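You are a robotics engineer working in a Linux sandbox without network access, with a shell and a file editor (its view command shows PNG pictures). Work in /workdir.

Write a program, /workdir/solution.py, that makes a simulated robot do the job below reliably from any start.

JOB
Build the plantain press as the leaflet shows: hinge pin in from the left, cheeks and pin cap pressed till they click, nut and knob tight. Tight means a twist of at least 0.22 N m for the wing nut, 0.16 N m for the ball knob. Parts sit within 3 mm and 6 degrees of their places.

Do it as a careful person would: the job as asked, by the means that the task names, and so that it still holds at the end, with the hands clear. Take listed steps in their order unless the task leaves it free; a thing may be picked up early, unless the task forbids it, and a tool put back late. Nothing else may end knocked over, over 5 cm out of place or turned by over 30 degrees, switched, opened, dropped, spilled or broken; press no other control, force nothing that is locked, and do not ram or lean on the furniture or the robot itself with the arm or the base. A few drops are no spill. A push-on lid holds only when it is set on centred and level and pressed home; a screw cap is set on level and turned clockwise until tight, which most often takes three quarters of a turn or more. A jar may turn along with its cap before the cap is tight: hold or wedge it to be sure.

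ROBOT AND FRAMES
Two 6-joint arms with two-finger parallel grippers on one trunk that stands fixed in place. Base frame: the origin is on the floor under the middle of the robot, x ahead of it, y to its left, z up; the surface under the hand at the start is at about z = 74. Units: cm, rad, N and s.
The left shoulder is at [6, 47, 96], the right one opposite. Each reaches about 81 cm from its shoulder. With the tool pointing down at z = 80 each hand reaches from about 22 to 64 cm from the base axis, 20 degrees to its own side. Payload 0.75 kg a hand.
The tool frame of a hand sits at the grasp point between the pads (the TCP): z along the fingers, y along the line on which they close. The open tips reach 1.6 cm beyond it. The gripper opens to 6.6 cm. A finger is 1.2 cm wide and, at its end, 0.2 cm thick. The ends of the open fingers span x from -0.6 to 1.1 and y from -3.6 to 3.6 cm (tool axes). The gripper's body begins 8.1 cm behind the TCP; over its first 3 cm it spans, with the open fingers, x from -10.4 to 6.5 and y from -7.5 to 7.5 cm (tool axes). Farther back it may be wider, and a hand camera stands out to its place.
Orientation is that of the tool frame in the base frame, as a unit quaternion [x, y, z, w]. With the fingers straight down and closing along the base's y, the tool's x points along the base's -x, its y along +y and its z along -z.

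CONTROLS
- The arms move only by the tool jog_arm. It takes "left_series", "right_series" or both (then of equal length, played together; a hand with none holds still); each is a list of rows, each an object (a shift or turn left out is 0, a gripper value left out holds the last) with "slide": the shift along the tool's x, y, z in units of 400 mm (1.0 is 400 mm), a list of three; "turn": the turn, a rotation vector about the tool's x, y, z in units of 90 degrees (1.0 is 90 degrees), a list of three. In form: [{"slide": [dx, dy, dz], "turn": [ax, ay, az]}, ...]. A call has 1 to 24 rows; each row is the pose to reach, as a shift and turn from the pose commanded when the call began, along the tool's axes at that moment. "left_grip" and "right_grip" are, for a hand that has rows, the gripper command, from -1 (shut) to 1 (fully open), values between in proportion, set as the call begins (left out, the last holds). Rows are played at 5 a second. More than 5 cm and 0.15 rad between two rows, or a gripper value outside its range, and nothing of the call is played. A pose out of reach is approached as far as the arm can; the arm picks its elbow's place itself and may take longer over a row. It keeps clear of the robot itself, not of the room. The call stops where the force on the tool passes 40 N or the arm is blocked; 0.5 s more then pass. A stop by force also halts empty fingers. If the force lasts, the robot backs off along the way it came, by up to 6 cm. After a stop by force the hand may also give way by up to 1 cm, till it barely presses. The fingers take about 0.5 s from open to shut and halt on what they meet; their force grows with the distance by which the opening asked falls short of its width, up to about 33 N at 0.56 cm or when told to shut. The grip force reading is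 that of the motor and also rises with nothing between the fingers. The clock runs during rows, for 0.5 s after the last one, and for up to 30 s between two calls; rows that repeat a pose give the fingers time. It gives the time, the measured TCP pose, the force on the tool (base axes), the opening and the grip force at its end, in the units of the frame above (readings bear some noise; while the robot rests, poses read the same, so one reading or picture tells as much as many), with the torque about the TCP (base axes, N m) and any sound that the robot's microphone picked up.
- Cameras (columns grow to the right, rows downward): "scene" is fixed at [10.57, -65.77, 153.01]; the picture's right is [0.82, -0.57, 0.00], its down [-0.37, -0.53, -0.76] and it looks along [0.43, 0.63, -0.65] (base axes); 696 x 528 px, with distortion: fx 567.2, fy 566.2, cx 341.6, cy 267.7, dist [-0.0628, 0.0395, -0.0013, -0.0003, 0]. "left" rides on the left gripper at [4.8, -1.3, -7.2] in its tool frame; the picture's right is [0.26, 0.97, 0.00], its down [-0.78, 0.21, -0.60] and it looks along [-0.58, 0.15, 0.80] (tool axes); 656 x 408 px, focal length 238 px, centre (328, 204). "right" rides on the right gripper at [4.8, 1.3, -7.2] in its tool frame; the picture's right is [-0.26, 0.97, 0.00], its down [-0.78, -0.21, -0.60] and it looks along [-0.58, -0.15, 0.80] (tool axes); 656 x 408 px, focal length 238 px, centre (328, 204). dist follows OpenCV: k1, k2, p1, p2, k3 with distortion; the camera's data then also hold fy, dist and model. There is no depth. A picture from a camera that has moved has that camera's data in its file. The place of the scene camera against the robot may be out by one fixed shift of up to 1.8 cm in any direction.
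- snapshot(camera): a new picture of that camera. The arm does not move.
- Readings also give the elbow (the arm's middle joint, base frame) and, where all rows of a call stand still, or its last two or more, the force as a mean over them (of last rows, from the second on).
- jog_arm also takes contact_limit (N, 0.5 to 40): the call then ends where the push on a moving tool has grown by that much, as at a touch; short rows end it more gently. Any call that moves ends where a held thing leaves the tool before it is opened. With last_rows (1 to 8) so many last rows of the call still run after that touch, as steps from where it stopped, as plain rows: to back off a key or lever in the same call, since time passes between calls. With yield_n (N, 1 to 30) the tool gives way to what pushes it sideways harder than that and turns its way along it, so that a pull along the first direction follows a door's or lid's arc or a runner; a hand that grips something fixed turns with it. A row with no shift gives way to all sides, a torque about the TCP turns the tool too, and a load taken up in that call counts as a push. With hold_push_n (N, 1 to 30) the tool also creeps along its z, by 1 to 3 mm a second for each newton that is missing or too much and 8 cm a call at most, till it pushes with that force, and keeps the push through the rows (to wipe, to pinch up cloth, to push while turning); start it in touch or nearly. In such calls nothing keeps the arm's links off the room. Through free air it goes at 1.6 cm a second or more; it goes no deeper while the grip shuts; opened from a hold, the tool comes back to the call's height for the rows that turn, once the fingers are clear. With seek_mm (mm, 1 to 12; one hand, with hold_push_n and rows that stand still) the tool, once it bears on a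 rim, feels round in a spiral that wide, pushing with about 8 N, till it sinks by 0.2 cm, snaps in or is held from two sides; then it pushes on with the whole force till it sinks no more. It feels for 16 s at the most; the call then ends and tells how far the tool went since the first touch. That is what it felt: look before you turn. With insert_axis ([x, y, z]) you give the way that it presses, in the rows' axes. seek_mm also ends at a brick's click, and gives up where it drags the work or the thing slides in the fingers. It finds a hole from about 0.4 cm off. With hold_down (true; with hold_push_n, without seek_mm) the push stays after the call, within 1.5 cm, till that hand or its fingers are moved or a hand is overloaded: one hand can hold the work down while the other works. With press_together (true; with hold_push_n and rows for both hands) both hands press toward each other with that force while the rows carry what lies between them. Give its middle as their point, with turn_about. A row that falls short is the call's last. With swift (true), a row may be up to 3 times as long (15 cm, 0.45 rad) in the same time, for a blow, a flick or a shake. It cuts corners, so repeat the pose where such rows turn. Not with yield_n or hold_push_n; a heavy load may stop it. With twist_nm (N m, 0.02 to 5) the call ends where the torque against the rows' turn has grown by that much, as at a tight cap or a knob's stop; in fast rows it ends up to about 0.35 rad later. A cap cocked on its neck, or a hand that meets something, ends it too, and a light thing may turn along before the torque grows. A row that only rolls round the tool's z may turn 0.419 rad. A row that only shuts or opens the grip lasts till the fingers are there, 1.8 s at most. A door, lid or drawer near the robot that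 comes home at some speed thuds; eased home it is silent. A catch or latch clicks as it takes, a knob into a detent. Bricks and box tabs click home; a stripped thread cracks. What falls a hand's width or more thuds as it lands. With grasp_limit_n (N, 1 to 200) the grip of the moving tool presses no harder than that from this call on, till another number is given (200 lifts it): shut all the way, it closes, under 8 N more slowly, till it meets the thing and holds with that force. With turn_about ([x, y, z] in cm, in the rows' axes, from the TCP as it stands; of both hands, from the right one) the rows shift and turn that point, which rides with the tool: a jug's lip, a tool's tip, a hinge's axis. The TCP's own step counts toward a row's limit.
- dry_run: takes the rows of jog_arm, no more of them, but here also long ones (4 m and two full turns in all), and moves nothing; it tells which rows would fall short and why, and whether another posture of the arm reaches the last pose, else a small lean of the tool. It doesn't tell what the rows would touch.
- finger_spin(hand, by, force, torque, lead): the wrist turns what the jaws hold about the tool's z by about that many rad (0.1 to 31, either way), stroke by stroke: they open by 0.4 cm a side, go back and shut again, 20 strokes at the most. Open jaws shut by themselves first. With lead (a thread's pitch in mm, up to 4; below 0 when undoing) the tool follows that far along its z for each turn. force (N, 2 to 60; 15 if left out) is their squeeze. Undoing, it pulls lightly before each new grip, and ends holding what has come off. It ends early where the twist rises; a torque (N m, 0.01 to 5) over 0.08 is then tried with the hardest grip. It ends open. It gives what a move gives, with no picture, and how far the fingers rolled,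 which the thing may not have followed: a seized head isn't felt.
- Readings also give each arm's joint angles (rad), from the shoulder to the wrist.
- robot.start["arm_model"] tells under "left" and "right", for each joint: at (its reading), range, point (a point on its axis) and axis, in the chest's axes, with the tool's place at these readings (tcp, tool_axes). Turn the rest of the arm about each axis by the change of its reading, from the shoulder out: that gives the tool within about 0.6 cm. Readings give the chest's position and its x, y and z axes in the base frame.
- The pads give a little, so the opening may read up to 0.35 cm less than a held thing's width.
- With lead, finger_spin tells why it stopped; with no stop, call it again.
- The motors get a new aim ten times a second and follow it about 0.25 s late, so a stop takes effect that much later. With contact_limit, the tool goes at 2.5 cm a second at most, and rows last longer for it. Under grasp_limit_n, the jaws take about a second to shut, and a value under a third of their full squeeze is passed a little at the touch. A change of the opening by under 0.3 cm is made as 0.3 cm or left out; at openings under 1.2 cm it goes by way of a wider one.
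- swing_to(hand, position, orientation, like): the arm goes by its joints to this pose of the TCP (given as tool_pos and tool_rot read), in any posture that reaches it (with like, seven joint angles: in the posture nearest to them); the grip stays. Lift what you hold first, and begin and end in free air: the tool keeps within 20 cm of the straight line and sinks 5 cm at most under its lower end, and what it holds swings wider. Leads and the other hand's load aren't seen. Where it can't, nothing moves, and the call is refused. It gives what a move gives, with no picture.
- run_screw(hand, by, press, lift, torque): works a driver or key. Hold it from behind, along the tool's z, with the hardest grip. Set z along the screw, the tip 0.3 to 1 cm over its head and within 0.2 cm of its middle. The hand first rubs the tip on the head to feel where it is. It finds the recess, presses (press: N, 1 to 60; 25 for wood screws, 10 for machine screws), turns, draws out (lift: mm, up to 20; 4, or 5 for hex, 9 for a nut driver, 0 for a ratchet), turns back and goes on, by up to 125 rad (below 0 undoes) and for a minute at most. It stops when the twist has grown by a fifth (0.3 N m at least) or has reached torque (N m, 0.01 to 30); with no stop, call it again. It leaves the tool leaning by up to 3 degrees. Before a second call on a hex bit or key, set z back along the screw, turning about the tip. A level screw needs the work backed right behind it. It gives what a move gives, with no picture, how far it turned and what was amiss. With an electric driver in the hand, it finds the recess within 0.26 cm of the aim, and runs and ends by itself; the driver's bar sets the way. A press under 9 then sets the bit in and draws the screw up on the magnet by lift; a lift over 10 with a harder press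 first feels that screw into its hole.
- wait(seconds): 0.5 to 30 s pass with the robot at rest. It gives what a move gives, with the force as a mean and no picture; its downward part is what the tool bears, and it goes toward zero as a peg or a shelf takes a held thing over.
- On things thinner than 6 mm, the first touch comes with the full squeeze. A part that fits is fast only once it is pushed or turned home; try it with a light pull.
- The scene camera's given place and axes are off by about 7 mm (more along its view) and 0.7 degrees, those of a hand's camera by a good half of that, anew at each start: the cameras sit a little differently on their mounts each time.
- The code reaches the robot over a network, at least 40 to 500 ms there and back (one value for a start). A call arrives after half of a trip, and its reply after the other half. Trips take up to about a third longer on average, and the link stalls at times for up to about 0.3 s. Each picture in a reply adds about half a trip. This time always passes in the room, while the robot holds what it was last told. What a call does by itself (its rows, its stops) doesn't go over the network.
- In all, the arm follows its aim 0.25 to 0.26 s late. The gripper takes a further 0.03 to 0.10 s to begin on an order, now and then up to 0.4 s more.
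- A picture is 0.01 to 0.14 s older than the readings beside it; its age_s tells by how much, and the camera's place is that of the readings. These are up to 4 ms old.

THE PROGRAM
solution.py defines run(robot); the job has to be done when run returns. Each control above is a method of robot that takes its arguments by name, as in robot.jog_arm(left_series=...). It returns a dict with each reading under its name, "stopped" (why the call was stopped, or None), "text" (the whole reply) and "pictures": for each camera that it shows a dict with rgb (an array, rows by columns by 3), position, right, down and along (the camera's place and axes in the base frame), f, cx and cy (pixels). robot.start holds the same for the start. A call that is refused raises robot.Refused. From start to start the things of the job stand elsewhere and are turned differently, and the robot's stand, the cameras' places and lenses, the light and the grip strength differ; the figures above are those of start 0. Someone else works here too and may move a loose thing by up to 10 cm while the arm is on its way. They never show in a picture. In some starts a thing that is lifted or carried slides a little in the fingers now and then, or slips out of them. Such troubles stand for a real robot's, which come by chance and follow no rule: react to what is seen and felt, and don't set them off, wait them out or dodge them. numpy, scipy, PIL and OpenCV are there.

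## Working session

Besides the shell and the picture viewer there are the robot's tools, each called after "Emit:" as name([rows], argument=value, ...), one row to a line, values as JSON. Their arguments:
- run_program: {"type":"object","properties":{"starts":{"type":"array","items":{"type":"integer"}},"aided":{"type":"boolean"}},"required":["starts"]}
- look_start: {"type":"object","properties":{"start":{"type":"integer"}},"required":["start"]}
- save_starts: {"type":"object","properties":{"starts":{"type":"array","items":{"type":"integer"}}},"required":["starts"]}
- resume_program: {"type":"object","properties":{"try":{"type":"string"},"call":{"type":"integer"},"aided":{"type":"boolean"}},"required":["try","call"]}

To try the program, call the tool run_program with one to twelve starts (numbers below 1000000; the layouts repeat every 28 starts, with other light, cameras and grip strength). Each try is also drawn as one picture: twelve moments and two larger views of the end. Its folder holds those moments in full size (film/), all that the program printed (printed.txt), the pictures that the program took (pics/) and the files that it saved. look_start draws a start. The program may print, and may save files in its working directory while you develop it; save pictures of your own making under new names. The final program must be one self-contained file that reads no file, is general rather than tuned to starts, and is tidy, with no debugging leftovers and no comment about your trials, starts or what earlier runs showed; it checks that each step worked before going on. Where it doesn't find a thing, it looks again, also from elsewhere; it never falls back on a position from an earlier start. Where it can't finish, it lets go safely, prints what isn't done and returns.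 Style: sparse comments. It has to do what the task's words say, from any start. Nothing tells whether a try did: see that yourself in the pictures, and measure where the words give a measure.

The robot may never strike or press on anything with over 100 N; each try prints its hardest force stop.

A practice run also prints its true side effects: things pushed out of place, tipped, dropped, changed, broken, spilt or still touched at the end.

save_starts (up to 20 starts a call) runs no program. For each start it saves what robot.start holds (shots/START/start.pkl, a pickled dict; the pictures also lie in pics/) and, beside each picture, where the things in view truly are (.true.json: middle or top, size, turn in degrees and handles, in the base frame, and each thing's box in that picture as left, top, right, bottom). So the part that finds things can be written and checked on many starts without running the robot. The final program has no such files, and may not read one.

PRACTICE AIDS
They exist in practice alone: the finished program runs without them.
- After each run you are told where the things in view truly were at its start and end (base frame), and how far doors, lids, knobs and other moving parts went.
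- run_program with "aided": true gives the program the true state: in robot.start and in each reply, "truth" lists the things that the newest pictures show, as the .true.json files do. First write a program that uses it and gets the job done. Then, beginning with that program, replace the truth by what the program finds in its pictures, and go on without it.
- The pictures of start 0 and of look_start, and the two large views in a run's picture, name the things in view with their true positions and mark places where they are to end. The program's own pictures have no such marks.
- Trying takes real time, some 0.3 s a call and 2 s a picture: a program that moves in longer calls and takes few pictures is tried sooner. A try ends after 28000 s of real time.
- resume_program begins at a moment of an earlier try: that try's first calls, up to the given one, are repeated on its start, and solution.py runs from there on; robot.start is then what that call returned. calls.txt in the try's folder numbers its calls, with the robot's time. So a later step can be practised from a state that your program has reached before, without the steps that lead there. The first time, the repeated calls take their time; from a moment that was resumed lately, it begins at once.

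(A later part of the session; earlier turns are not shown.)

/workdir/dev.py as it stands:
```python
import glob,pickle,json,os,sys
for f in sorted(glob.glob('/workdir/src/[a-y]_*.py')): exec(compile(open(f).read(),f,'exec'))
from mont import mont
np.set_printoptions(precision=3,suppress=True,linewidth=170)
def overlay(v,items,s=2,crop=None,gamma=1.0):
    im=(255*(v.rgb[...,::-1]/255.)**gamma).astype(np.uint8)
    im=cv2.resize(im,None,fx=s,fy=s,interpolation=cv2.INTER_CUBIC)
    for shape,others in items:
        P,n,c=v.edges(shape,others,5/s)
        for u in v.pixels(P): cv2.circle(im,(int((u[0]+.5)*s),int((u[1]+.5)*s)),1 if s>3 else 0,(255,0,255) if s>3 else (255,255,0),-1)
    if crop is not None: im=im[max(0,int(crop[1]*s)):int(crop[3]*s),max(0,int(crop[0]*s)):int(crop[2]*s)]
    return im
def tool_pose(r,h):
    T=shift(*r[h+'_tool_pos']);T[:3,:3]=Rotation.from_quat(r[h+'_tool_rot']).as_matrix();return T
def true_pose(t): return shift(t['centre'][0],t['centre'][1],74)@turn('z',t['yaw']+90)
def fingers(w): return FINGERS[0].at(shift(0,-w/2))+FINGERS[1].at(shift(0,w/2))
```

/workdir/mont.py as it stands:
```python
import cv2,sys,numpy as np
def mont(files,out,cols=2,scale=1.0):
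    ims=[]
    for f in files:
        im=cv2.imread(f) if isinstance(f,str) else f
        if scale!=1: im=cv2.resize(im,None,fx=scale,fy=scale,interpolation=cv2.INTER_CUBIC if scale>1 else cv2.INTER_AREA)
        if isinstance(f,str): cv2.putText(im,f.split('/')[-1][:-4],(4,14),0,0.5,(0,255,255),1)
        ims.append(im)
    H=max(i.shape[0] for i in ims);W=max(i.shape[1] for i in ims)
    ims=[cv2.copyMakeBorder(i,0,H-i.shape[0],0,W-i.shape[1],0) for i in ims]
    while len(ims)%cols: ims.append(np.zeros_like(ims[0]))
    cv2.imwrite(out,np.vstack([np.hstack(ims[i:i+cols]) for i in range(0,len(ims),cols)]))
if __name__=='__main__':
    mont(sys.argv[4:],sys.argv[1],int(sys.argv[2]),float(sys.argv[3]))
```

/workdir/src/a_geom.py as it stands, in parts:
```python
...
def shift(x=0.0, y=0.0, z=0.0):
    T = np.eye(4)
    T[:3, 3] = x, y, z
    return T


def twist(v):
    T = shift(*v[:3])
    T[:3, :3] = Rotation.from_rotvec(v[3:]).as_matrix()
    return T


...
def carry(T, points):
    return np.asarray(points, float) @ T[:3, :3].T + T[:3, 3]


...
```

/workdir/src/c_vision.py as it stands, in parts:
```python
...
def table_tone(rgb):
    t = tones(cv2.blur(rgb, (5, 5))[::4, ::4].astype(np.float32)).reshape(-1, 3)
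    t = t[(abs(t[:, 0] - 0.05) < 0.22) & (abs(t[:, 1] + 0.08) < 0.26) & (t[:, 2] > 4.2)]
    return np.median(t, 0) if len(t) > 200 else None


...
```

View /workdir/v/a.png

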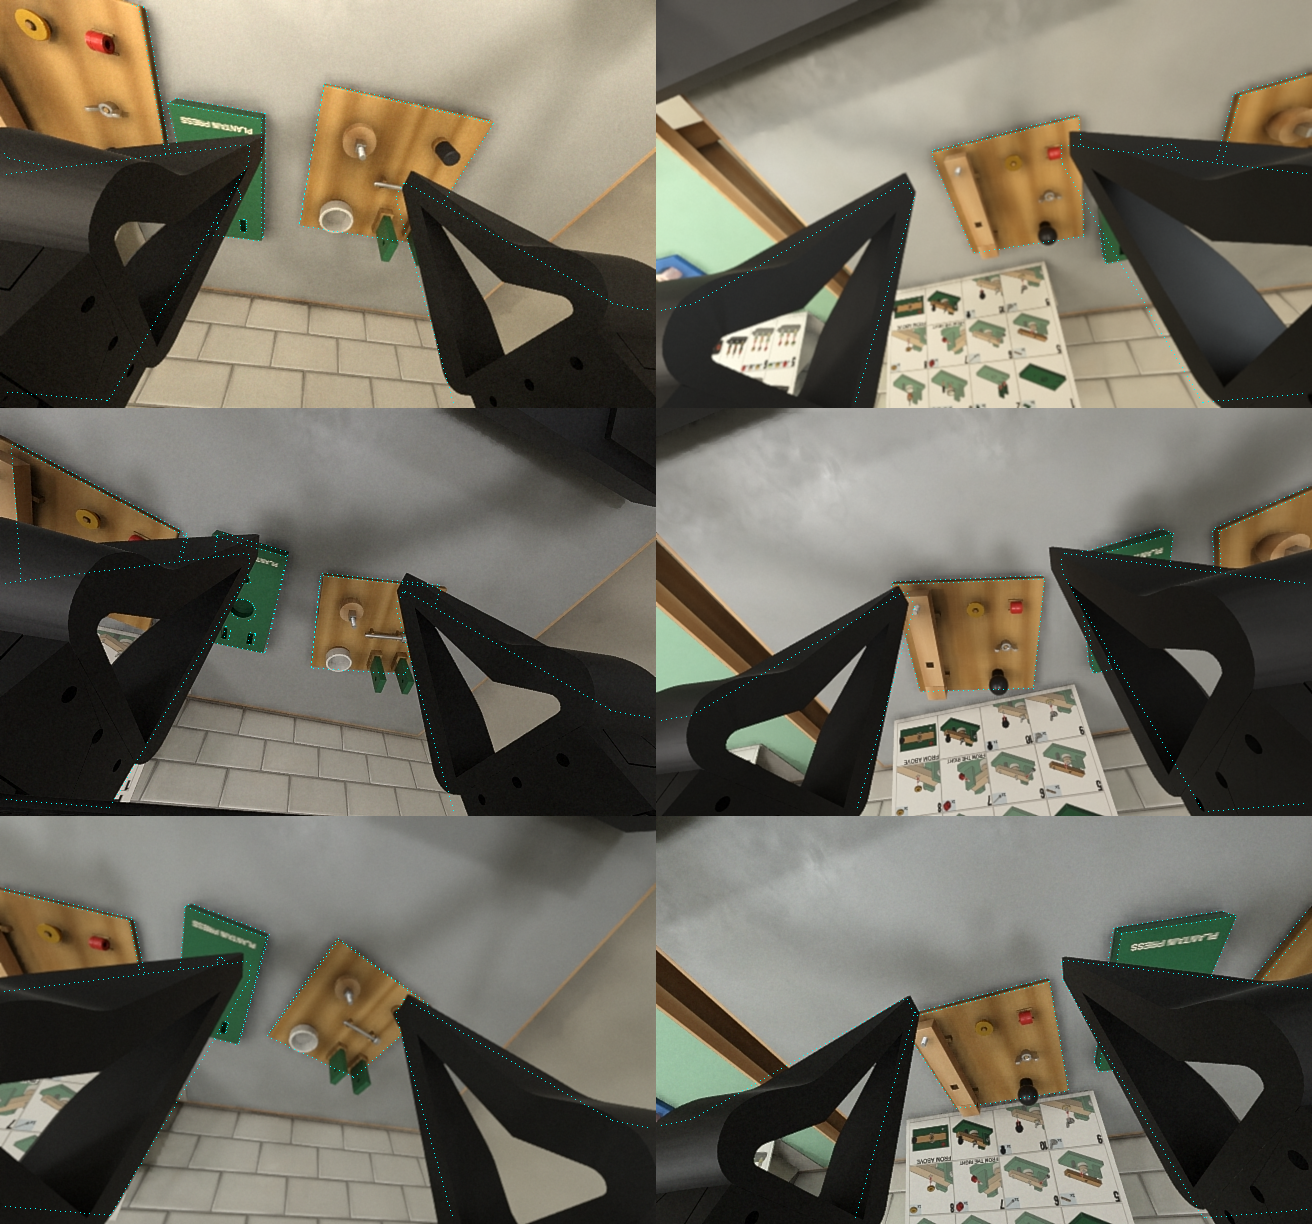

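```bash
cd /workdir; cat > solution.py <<'E'
import numpy as np, time, pickle
from scipy.spatial.transform import Rotation as Rot
def run(robot):
    r=robot.start
    log=[]
    tr={t['name']:t for t in r['truth']}
    def pose(r,h): return np.array(r[h+'_tool_pos']),Rot.from_quat(r[h+'_tool_rot'])
    def go(h,p,R,snap=True,**kw):
        nonlocal r
        p0,R0=pose(r,h)
        d=R0.inv().apply(np.array(p)-p0); w=(R0.inv()*R).as_rotvec()
        n=int(max(1,np.ceil(np.linalg.norm(d)/2.5),np.ceil(np.linalg.norm(w)/0.12)))
        n=min(n,21)
        rows=[{'slide':list(d*min(1,(i+1)/n)/40),'turn':list(w*min(1,(i+1)/n)/(np.pi/2))} for i in range(n+3)]
        r=robot.jog_arm(**{h+'_series':rows},**kw)
        if snap:
            s=robot.snapshot(camera=h)
            log.append((h,{k:v for k,v in r.items() if k!='truth'},s['pictures'][h],rows[-1]))
    D=Rot.from_quat([0,1,0,0])
    def O(yaw,tilt): return Rot.from_euler('z',yaw,degrees=True)*Rot.from_euler('y',-tilt,degrees=True)*D
    for h,b,s in (('left','press board',-1),('right','lever board',1)):
        c=np.array(tr[b]['centre'])*[1,1,0]
        for g in (1,0.4,-0.2,-0.7,-1):
            go(h,[30,-s*35,92],O(s*20,-20),**{h+'_grip':g})
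        go(h,c+[-6,0,92],O(0,0),**{h+'_grip':1})
        for yaw in (-80,-40,0,40,80):
            go(h,c+[-6,0,90],O(yaw,0))
        go(h,c+[0,0,88],O(s*20,20))
        go(h,c+[2,0,87],O(s*20,40))
        go(h,c+[-8,-6,85],O(0,0))
        go(h,c+[-8,6,85],O(0,0))
        go(h,c+[-8,0,88],O(0,-20))
        go(h,[30,-s*35,100],O(0,0),False)
    pickle.dump(log,open('log.pkl','wb'))
E
```

```text
(no output)
```

Emit:
run_program(starts=[8,11,18,19], aided=true)

```text
start 8: the program ran to its end; ended at 92 s after 66 calls; force stops 0; side effects: none; picture: runs/006_start8/film.png
truly, at the start (base frame, cm): press base middle [57.8, 11.0, 75.2], turned -87.0 degrees; lever stop middle [38.8, 40.6, 77.7], turned -84.0 degrees; cup mould middle [55.5, 30.2, 76.6], turned -84.0 degrees; punch middle [41.1, 28.7, 78.8], turned -84.0 degrees; press lever middle [54.2, -18.8, 78.1], turned -84.0 degrees; hinge pin middle [46.6, 38.3, 76.8], turned 6.0 degrees; thick washer middle [45.6, -11.2, 76.3], turned -84.0 degrees; hinge cheek middle [54.0, 44.7, 79.4], turned -84.0 degrees; hinge cheek middle [54.6, 38.7, 79.4], turned -84.0 degrees; pin cap middle [44.9, -4.7, 76.2], turned 6.0 degrees; wing nut middle [53.1, -5.4, 76.3], turned -84.0 degrees; ball knob middle [60.7, -6.1, 77.7], turned -84.0 degrees; press board middle [47.4, 35.4, 75.4], turned -84.0 degrees; lever board middle [53.7, -11.3, 75.4], turned -84.0 degrees
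truly, at the end (base frame, cm): press base middle [57.8, 11.0, 75.2], turned -87.0 degrees; lever stop middle [38.8, 40.6, 77.7], turned -84.0 degrees; cup mould middle [55.5, 30.2, 76.6], turned -84.0 degrees; punch middle [41.1, 28.7, 78.8], turned -84.0 degrees; press lever middle [54.2, -18.8, 78.1], turned -84.0 degrees; hinge pin middle [46.6, 38.3, 76.8], turned 6.0 degrees; thick washer middle [45.6, -11.2, 76.3], turned -84.0 degrees; hinge cheek middle [54.0, 44.7, 79.4], turned -84.0 degrees; hinge cheek middle [54.6, 38.7, 79.4], turned -84.0 degrees; pin cap middle [44.9, -4.7, 76.2], turned 6.0 degrees; wing nut middle [53.1, -5.4, 76.3], turned -84.0 degrees; ball knob middle [60.7, -6.1, 77.7], turned -84.0 degrees; press board middle [47.4, 35.4, 75.4], turned -84.0 degrees; lever board middle [53.7, -11.3, 75.4], turned -84.0 degrees

start 11: the program ran to its end; ended at 83 s after 66 calls; force stops 0; side effects: none; picture: runs/006_start11/film.png
truly, at the start (base frame, cm): press base middle [52.1, 11.1, 75.2], turned -82.0 degrees; lever stop middle [46.2, 40.7, 77.7], turned -90.0 degrees; cup mould middle [61.7, 28.7, 76.6], turned -90.0 degrees; punch middle [47.2, 28.7, 78.8], turned -90.0 degrees; press lever middle [53.3, -18.3, 78.1], turned -92.0 degrees; hinge pin middle [53.6, 37.6, 76.8], turned 0.0 degrees; thick washer middle [46.0, -9.5, 76.3], turned -92.0 degrees; hinge cheek middle [61.7, 43.2, 79.4], turned -90.0 degrees; hinge cheek middle [61.7, 37.2, 79.4], turned -90.0 degrees; pin cap middle [46.2, -3.0, 76.2], turned -2.0 degrees; wing nut middle [54.1, -4.8, 76.3], turned -92.0 degrees; ball knob middle [61.6, -6.6, 77.7], turned -92.0 degrees; lever board middle [53.9, -10.8, 75.4], turned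 -92.0 degrees; press board middle [54.2, 34.7, 75.4], turned -90.0 degrees
truly, at the end (base frame, cm): press base middle [52.1, 11.1, 75.2], turned -82.0 degrees; lever stop middle [46.2, 40.7, 77.7], turned -90.0 degrees; cup mould middle [61.7, 28.7, 76.6], turned -90.0 degrees; punch middle [47.2, 28.7, 78.8], turned -90.0 degrees; press lever middle [53.3, -18.3, 78.1], turned -92.0 degrees; hinge pin middle [53.6, 37.6, 76.8], turned 0.0 degrees; thick washer middle [46.0, -9.5, 76.3], turned -92.0 degrees; hinge cheek middle [61.7, 43.2, 79.4], turned -90.0 degrees; hinge cheek middle [61.7, 37.2, 79.4], turned -90.0 degrees; pin cap middle [46.2, -3.0, 76.2], turned -2.0 degrees; wing nut middle [54.1, -4.8, 76.3], turned -92.0 degrees; ball knob middle [61.6, -6.6, 77.7], turned -92.0 degrees; press board middle [54.2, 34.7, 75.4], turned -90.0 degrees; lever board middle [53.9, -10.8, 75.4], turned -92.0 degrees

start 18: the program ran to its end; ended at 92 s after 66 calls; force stops 0; side effects: none; picture: runs/006_start18/film.png
truly, at the start (base frame, cm): press base middle [51.4, 9.4, 75.2], turned -102.0 degrees; lever stop middle [40.6, 40.7, 77.7], turned -91.0 degrees; cup mould middle [55.8, 28.4, 76.6], turned -91.0 degrees; punch middle [41.3, 28.7, 78.8], turned -91.0 degrees; press lever middle [48.6, -21.6, 78.1], turned -92.0 degrees; hinge pin middle [47.9, 37.5, 76.8], turned -1.0 degrees; thick washer middle [41.2, -12.9, 76.3], turned -92.0 degrees; hinge cheek middle [56.1, 42.9, 79.4], turned -91.0 degrees; hinge cheek middle [56.0, 36.9, 79.4], turned -91.0 degrees; pin cap middle [41.4, -6.4, 76.2], turned -1.0 degrees; wing nut middle [49.3, -8.1, 76.3], turned -92.0 degrees; ball knob middle [56.8, -9.9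, 77.7], turned -92.0 degrees; lever board middle [49.2, -14.1, 75.4], turned -92.0 degrees; press board middle [48.4, 34.5, 75.4], turned -91.0 degrees
truly, at the end (base frame, cm): press base middle [51.4, 9.4, 75.2], turned -102.0 degrees; lever stop middle [40.6, 40.7, 77.7], turned -91.0 degrees; cup mould middle [55.8, 28.4, 76.6], turned -91.0 degrees; punch middle [41.3, 28.7, 78.8], turned -91.0 degrees; press lever middle [48.6, -21.6, 78.1], turned -92.0 degrees; hinge pin middle [47.9, 37.5, 76.8], turned -1.0 degrees; thick washer middle [41.2, -12.9, 76.3], turned -92.0 degrees; hinge cheek middle [56.1, 42.9, 79.4], turned -91.0 degrees; hinge cheek middle [56.0, 36.9, 79.4], turned -91.0 degrees; pin cap middle [41.4, -6.4, 76.2], turned -1.0 degrees; wing nut middle [49.3, -8.1, 76.3], turned -92.0 degrees; ball knob middle [56.8, -9.9, 77.7], turned -92.0 degrees; press board middle [48.4, 34.5, 75.4], turned -91.0 degrees; lever board middle [49.2, -14.1, 75.4], turned -92.0 degrees

start 19: the program ran to its end; ended at 87 s after 66 calls; force stops 0; side effects: none; picture: runs/006_start19/film.png
truly, at the start (base frame, cm): press base middle [52.3, 8.9, 75.2], turned -88.0 degrees; lever stop middle [42.9, 42.3, 77.7], turned -110.0 degrees; cup mould middle [53.3, 25.7, 76.6], turned -110.0 degrees; punch middle [39.7, 30.7, 78.8], turned -110.0 degrees; press lever middle [47.0, -21.7, 78.1], turned -82.0 degrees; hinge pin middle [48.8, 36.8, 76.8], turned -20.0 degrees; thick washer middle [38.3, -14.3, 76.3], turned -82.0 degrees; hinge cheek middle [58.3, 39.3, 79.4], turned -110.0 degrees; hinge cheek middle [56.2, 33.7, 79.4], turned -110.0 degrees; pin cap middle [37.4, -7.9, 76.2], turned 8.0 degrees; wing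 nut middle [45.5, -8.3, 76.3], turned -82.0 degrees; ball knob middle [53.1, -8.8, 77.7], turned -82.0 degrees; press board middle [48.3, 33.9, 75.4], turned -110.0 degrees; lever board middle [46.3, -14.2, 75.4], turned -82.0 degrees
truly, at the end (base frame, cm): press base middle [52.3, 8.9, 75.2], turned -88.0 degrees; lever stop middle [42.9, 42.3, 77.7], turned -110.0 degrees; cup mould middle [53.3, 25.7, 76.6], turned -110.0 degrees; punch middle [39.7, 30.7, 78.8], turned -110.0 degrees; press lever middle [47.0, -21.7, 78.1], turned -82.0 degrees; hinge pin middle [48.8, 36.8, 76.8], turned -20.0 degrees; thick washer middle [38.3, -14.3, 76.3], turned -82.0 degrees; hinge cheek middle [58.3, 39.3, 79.4], turned -110.0 degrees; hinge cheek middle [56.2, 33.7, 79.4], turned -110.0 degrees; pin cap middle [37.4, -7.9, 76.2], turned 8.0 degrees; wing nut middle [45.5, -8.3, 76.3], turned -82.0 degrees; ball knob middle [53.1, -8.8, 77.7], turned -82.0 degrees; press board middle [48.3, 33.9, 75.4], turned -110.0 degrees; lever board middle [46.3, -14.2, 75.4], turned -82.0 degrees
```

```bash
cd /workdir; cat > ff.py <<'E'
exec(open('dev.py').read())
from scipy.optimize import least_squares
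from scipy.sparse import lil_matrix
NOM={}
sets=[]
for i in range(28):
    d=pickle.load(open(f'shots/{i}/start.pkl','rb'))
    for h in ('left','right'): sets.append((i,h,[(d['pictures'][h],d[h+'_width'])]))
for i in (8,11,18,19):
    log=pickle.load(open(f'runs/006_start{i}/log.pkl','rb'))
    for h in ('left','right'):
        for s in sets:
            if s[:2]==(i,h): s[2].extend([(e[2],e[1][h+'_width']) for e in log if e[0]==h][1:5])
def nominal(h):
    s=-1 if h=='left' else 1
    a=np.array([-0.578,-s*0.153,0.8016]);r=np.array([-s*0.2558,0.9667,0]);r-=a*(r@a)/(a@a);a/=norm(a);r/=norm(r)
    M=np.eye(4);M[:3]=np.stack([r,np.cross(a,r),a,[4.83,s*1.28,-7.24]],1);return M
def contour(p):
    g=cv2.GaussianBlur(p['rgb'].astype(np.float32),(0,0),.7); m=g.max(2)
    L=table_tone(p['rgb']); L=np.exp(L[2])
    dark=(m<0.42*L).astype(np.uint8); dark=cv2.morphologyEx(dark,cv2.MORPH_OPEN,np.ones((2,2)))
    n,lab=cv2.connectedComponents(dark)
    big=[k for k in range(1,n) if (lab==k).sum()>8000 and (lab[-3:]==k).any()]
    cs,_=cv2.findContours(np.isin(lab,big).astype(np.uint8),cv2.RETR_EXTERNAL,cv2.CHAIN_APPROX_NONE)
    P=np.concatenate([c[:,0] for c in cs]).astype(np.float32)[::6]
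    P=P[(P[:,0]>5)&(P[:,0]<650)&(P[:,1]<330)&(P[:,1]>5)]
    y=g.mean(2); gx=cv2.Sobel(y,5,1,0);gy=cv2.Sobel(y,5,0,1);I=P.astype(int)
    N=np.c_[gx[I[:,1],I[:,0]],gy[I[:,1],I[:,0]]];N/=norm(N,axis=1)[:,None]+1e-9
    t=np.arange(-4,4.1,.5);S=cv2.remap(y,(P[:,None]+t[:,None]*N[:,None]).astype(np.float32),None,1)
    D=S[:,2:]-S[:,:-2];k=D[:,1:-1].argmax(1)+1;j=np.arange(len(k))
    o=t[1:-1][k]+.25*(D[j,k+1]-D[j,k-1])/(2*D[j,k]-D[j,k+1]-D[j,k-1]+1e-6)
    ok=(S[:,-1]-S[:,0]>0.35*L)&(abs(o)<2.5)
    return (P+o[:,None]*N)[ok]
data=[(h,[(contour(p),w) for p,w in pics]) for i,h,pics in sets]
a=np.arange(32)*np.pi/16
def verts(q):
    xa,xb,zt,th, kx,ky,kz, fx,fy,fz, ox,oy,oz, cx,cz,cr,y0,y1,y00,tl=q
    blade=np.array([(xa,y00,zt),(xb,y00,zt),(xa,th,zt),(xb,th,zt),(kx,ky,kz),(fx,fy,fz),(ox,oy,oz),(-2,3,-5.8)])
    kn=np.array([(cx+cr*np.cos(t),y,cz+cr*np.sin(t)+tl*(y-y0)) for y in (y0,y1) for t in a])
    return blade,kn
def sd(P,V):
    H=V[cv2.convexHull(V.astype(np.float32),returnPoints=False)[:,0]]
    E=np.roll(H,-1,0)-H;N=np.c_[E[:,1],-E[:,0]];N/=norm(N,axis=1)[:,None]+1e-9
    return ((P[:,None]-H)*N).sum(-1).max(1)
def one(vs,x,h,obs):
    Mi=inv(shift(*x[:3])@nominal(h)@twist(np.r_[0,0,0,x[3:]]));r=[]
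    for P,w in obs:
        ds=[]
        for s in (-1,1):
            for V in vs:
                X=carry(Mi,(V+[0,w/2,0])*[1,s,1]);ds.append(sd(P,237.6*X[:,:2]/np.maximum(X[:,2:],.2)+[327.5,203.5]))
        r.append(np.min(ds,0))
    return np.concatenate(r)
q0=np.array([.4,-.4,1.6,.2,1.57,.61,-3.94,-2.1,.7,-5.8,1.75,2.6,-4.0,1.2,-5.6,1.25,.7,3.0,0,0])
q=q0.copy();X=np.zeros((len(data),6));pr=np.r_[[.3]*3,[.005]*3]
def rob(r,c): return 1/(1+(r/c)**2)
for it,c in enumerate([20,10,10,6,6,4,4,3,2,2,1.5,1.5,1,1,1,1,1,1,1,1]):
    vs=verts(q);dv=[verts(q+1e-3*e) for e in np.eye(len(q))]
    n=len(q);H=np.zeros((n+6*len(data),)*2);g=np.zeros(len(H));allr=[]
    for k,(h,obs) in enumerate(data):
        r=one(vs,X[k],h,obs);allr.append(r)
        J=np.c_[np.array([(one(v,X[k],h,obs)-r)/1e-3 for v in dv]).T*(it>0),np.array([(one(vs,X[k]+1e-4*e,h,obs)-r)/1e-4 for e in np.eye(6)]).T]
        w=rob(r,c)/c**2*.1;idx=np.r_[:n,n+6*k:n+6*k+6]
        H[np.ix_(idx,idx)]+=J.T@(J*w[:,None]);g[idx]+=J.T@(w*r)
    wp=np.r_[np.full(n,1/.5**2),np.tile(1/pr**2,len(data))]
    d=-np.linalg.solve(H+np.diag(wp),g+wp*np.r_[q-q0,X.ravel()])
    q+=d[:n];X+=d[n:].reshape(-1,6);r=np.concatenate(allr)
    if it%4==3: print(it,np.median(abs(r)),(abs(r)<1).mean(),q)
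print(X.mean(0),X.std(0),abs(X).max(0))
pickle.dump((q,X),open('ff.pkl','wb'))
ims=[]
for k in [0,1,16,17,22,23]:
    h,obs=data[k];j=-1 if k in(16,23) else (2 if k>2 else 0);p,w=sets[k][2][j];P=obs[j][0];im=p['rgb'][...,::-1].copy()
    r=one(verts(q),X[k],h,[obs[j]])
    for u,e in zip(P,r): cv2.circle(im,(int(u[0]),int(u[1])),2,(0,255,0) if abs(e)<1 else (0,0,255) if e>0 else (255,0,0),-1)
    ims.append(im)
mont(ims,'v/a.png',2)
E
time python3 ff.py
```

```text
3 2.4898169588673937 0.2519809825673534 [ 0.819 -0.229  1.554  0.101  1.583  0.459 -3.997 -2.645  0.716 -5.622  1.981  2.384 -3.815  1.577 -6.673  1.181  0.726  2.646  0.013  0.776]
7 1.0939400505095094 0.47332276809297413 [ 0.865 -0.131  1.483  0.123  1.61   0.469 -3.995 -2.643  0.683 -5.582  1.934  2.353 -3.695  1.586 -6.838  1.213  0.725  2.484 -0.016  0.992]
11 0.5883062510024075 0.6346539883782356 [ 0.852 -0.131  1.501  0.145  1.645  0.498 -4.042 -2.644  0.678 -5.49   1.901  2.393 -3.666  1.551 -6.795  1.238  0.725  2.46  -0.016  0.986]
15 0.3858348043123647 0.6764923402007396 [ 0.829 -0.151  1.529  0.174  1.606  0.503 -4.001 -2.463  0.63  -4.905  1.881  2.429 -3.657  1.521 -6.715  1.256  0.731  2.468 -0.009  0.935]
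19 0.36755713221170794 0.6851558372952985 [ 0.824 -0.155  1.522  0.176  1.633  0.51  -4.019 -2.403  0.612 -4.738  1.875  2.445 -3.677  1.512 -6.691  1.262  0.731  2.466 -0.009  0.916]
[ 0.007 -0.033 -0.028  0.    -0.     0.   ] [0.302 0.233 0.319 0.001 0.001 0.003] [0.723 0.48  0.884 0.006 0.005 0.008]
real	0m22.639s
user	0m22.570s
sys	0m0.218s
```

View /workdir/v/a.png

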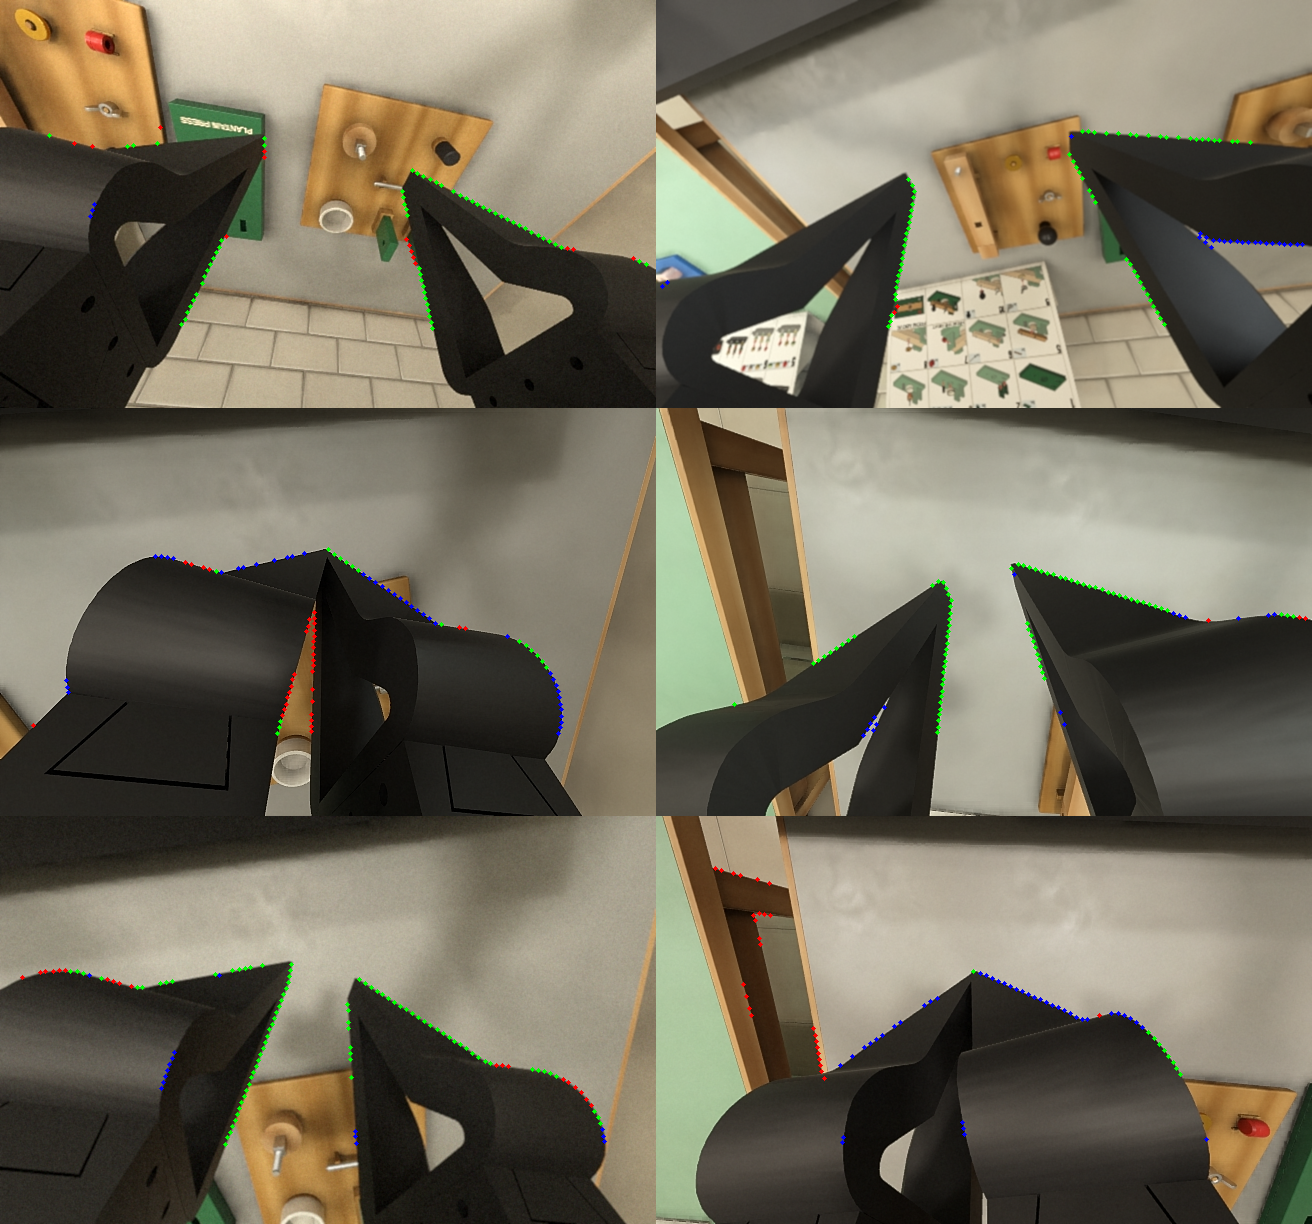

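```bash
cd /workdir; sed -i 's/\[1:5\])/[1:4])/; s/1.2,-5.6,1.25,.7,3.0,0,0\])/1.5,-5.4,1.25,.7,3.0,0,0.1])/; s/q0=np.array(\[.4,-.4,1.6,.2,1.57,.61,-3.94,-2.1,.7,-5.8,1.75,2.6,-4.0,/q0=np.array([.82,-.15,1.52,.17,1.8,.55,-3.94,-2.6,.7,-5.6,1.88,2.44,-3.68,/; s/wp=np.r_\[np.full(n,1\/.5\*\*2)/wp=np.r_[np.full(n-1,1\/.3**2),1e5/; s/(cx+cr\*np.cos(t),y,cz+cr\*np.sin(t)+tl\*(y-y0))/(cx+cr*np.cos(t),y-0.1*cr*np.sin(t),cz+cr*np.sin(t)+tl*(y-y0))/; s/\[20,10,10,6,6,4,4,3,/[8,6,6,4,4,4,3,3,/' ff.py; python3 ff.py
```

```text
3 1.31804932044734 0.42481456507080245 [ 0.833 -0.154  1.507  0.212  1.8    0.55  -3.94  -2.693  0.719 -5.565  1.883  2.332 -3.502  1.672 -5.136  1.08   1.616  2.676  0.     0.1  ]
7 0.7207608292428573 0.5920431557653405 [ 0.831 -0.141  1.508  0.22   1.8    0.55  -3.94  -2.7    0.713 -5.562  1.85   2.348 -3.443  1.763 -5.082  0.985  1.55   2.637 -0.004  0.1  ]
11 0.4210761099935727 0.7036412677006069 [ 0.828 -0.143  1.518  0.216  1.8    0.55  -3.94  -2.714  0.711 -5.557  1.819  2.387 -3.41   1.759 -5.076  0.975  1.439  2.635 -0.005  0.099]
15 0.2989472487556757 0.7419644864014385 [ 0.828 -0.146  1.523  0.214  1.8    0.55  -3.94  -2.715  0.712 -5.557  1.823  2.394 -3.428  1.758 -5.086  0.975  1.358  2.637 -0.003  0.099]
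19 0.28238617387234366 0.7497190379860643 [ 0.825 -0.151  1.524  0.213  1.8    0.55  -3.94  -2.719  0.712 -5.556  1.824  2.399 -3.447  1.756 -5.091  0.974  1.33   2.637 -0.003  0.099]
[ 0.022 -0.033 -0.039  0.    -0.    -0.   ] [0.304 0.232 0.318 0.001 0.001 0.003] [0.722 0.483 0.904 0.007 0.003 0.008]
```

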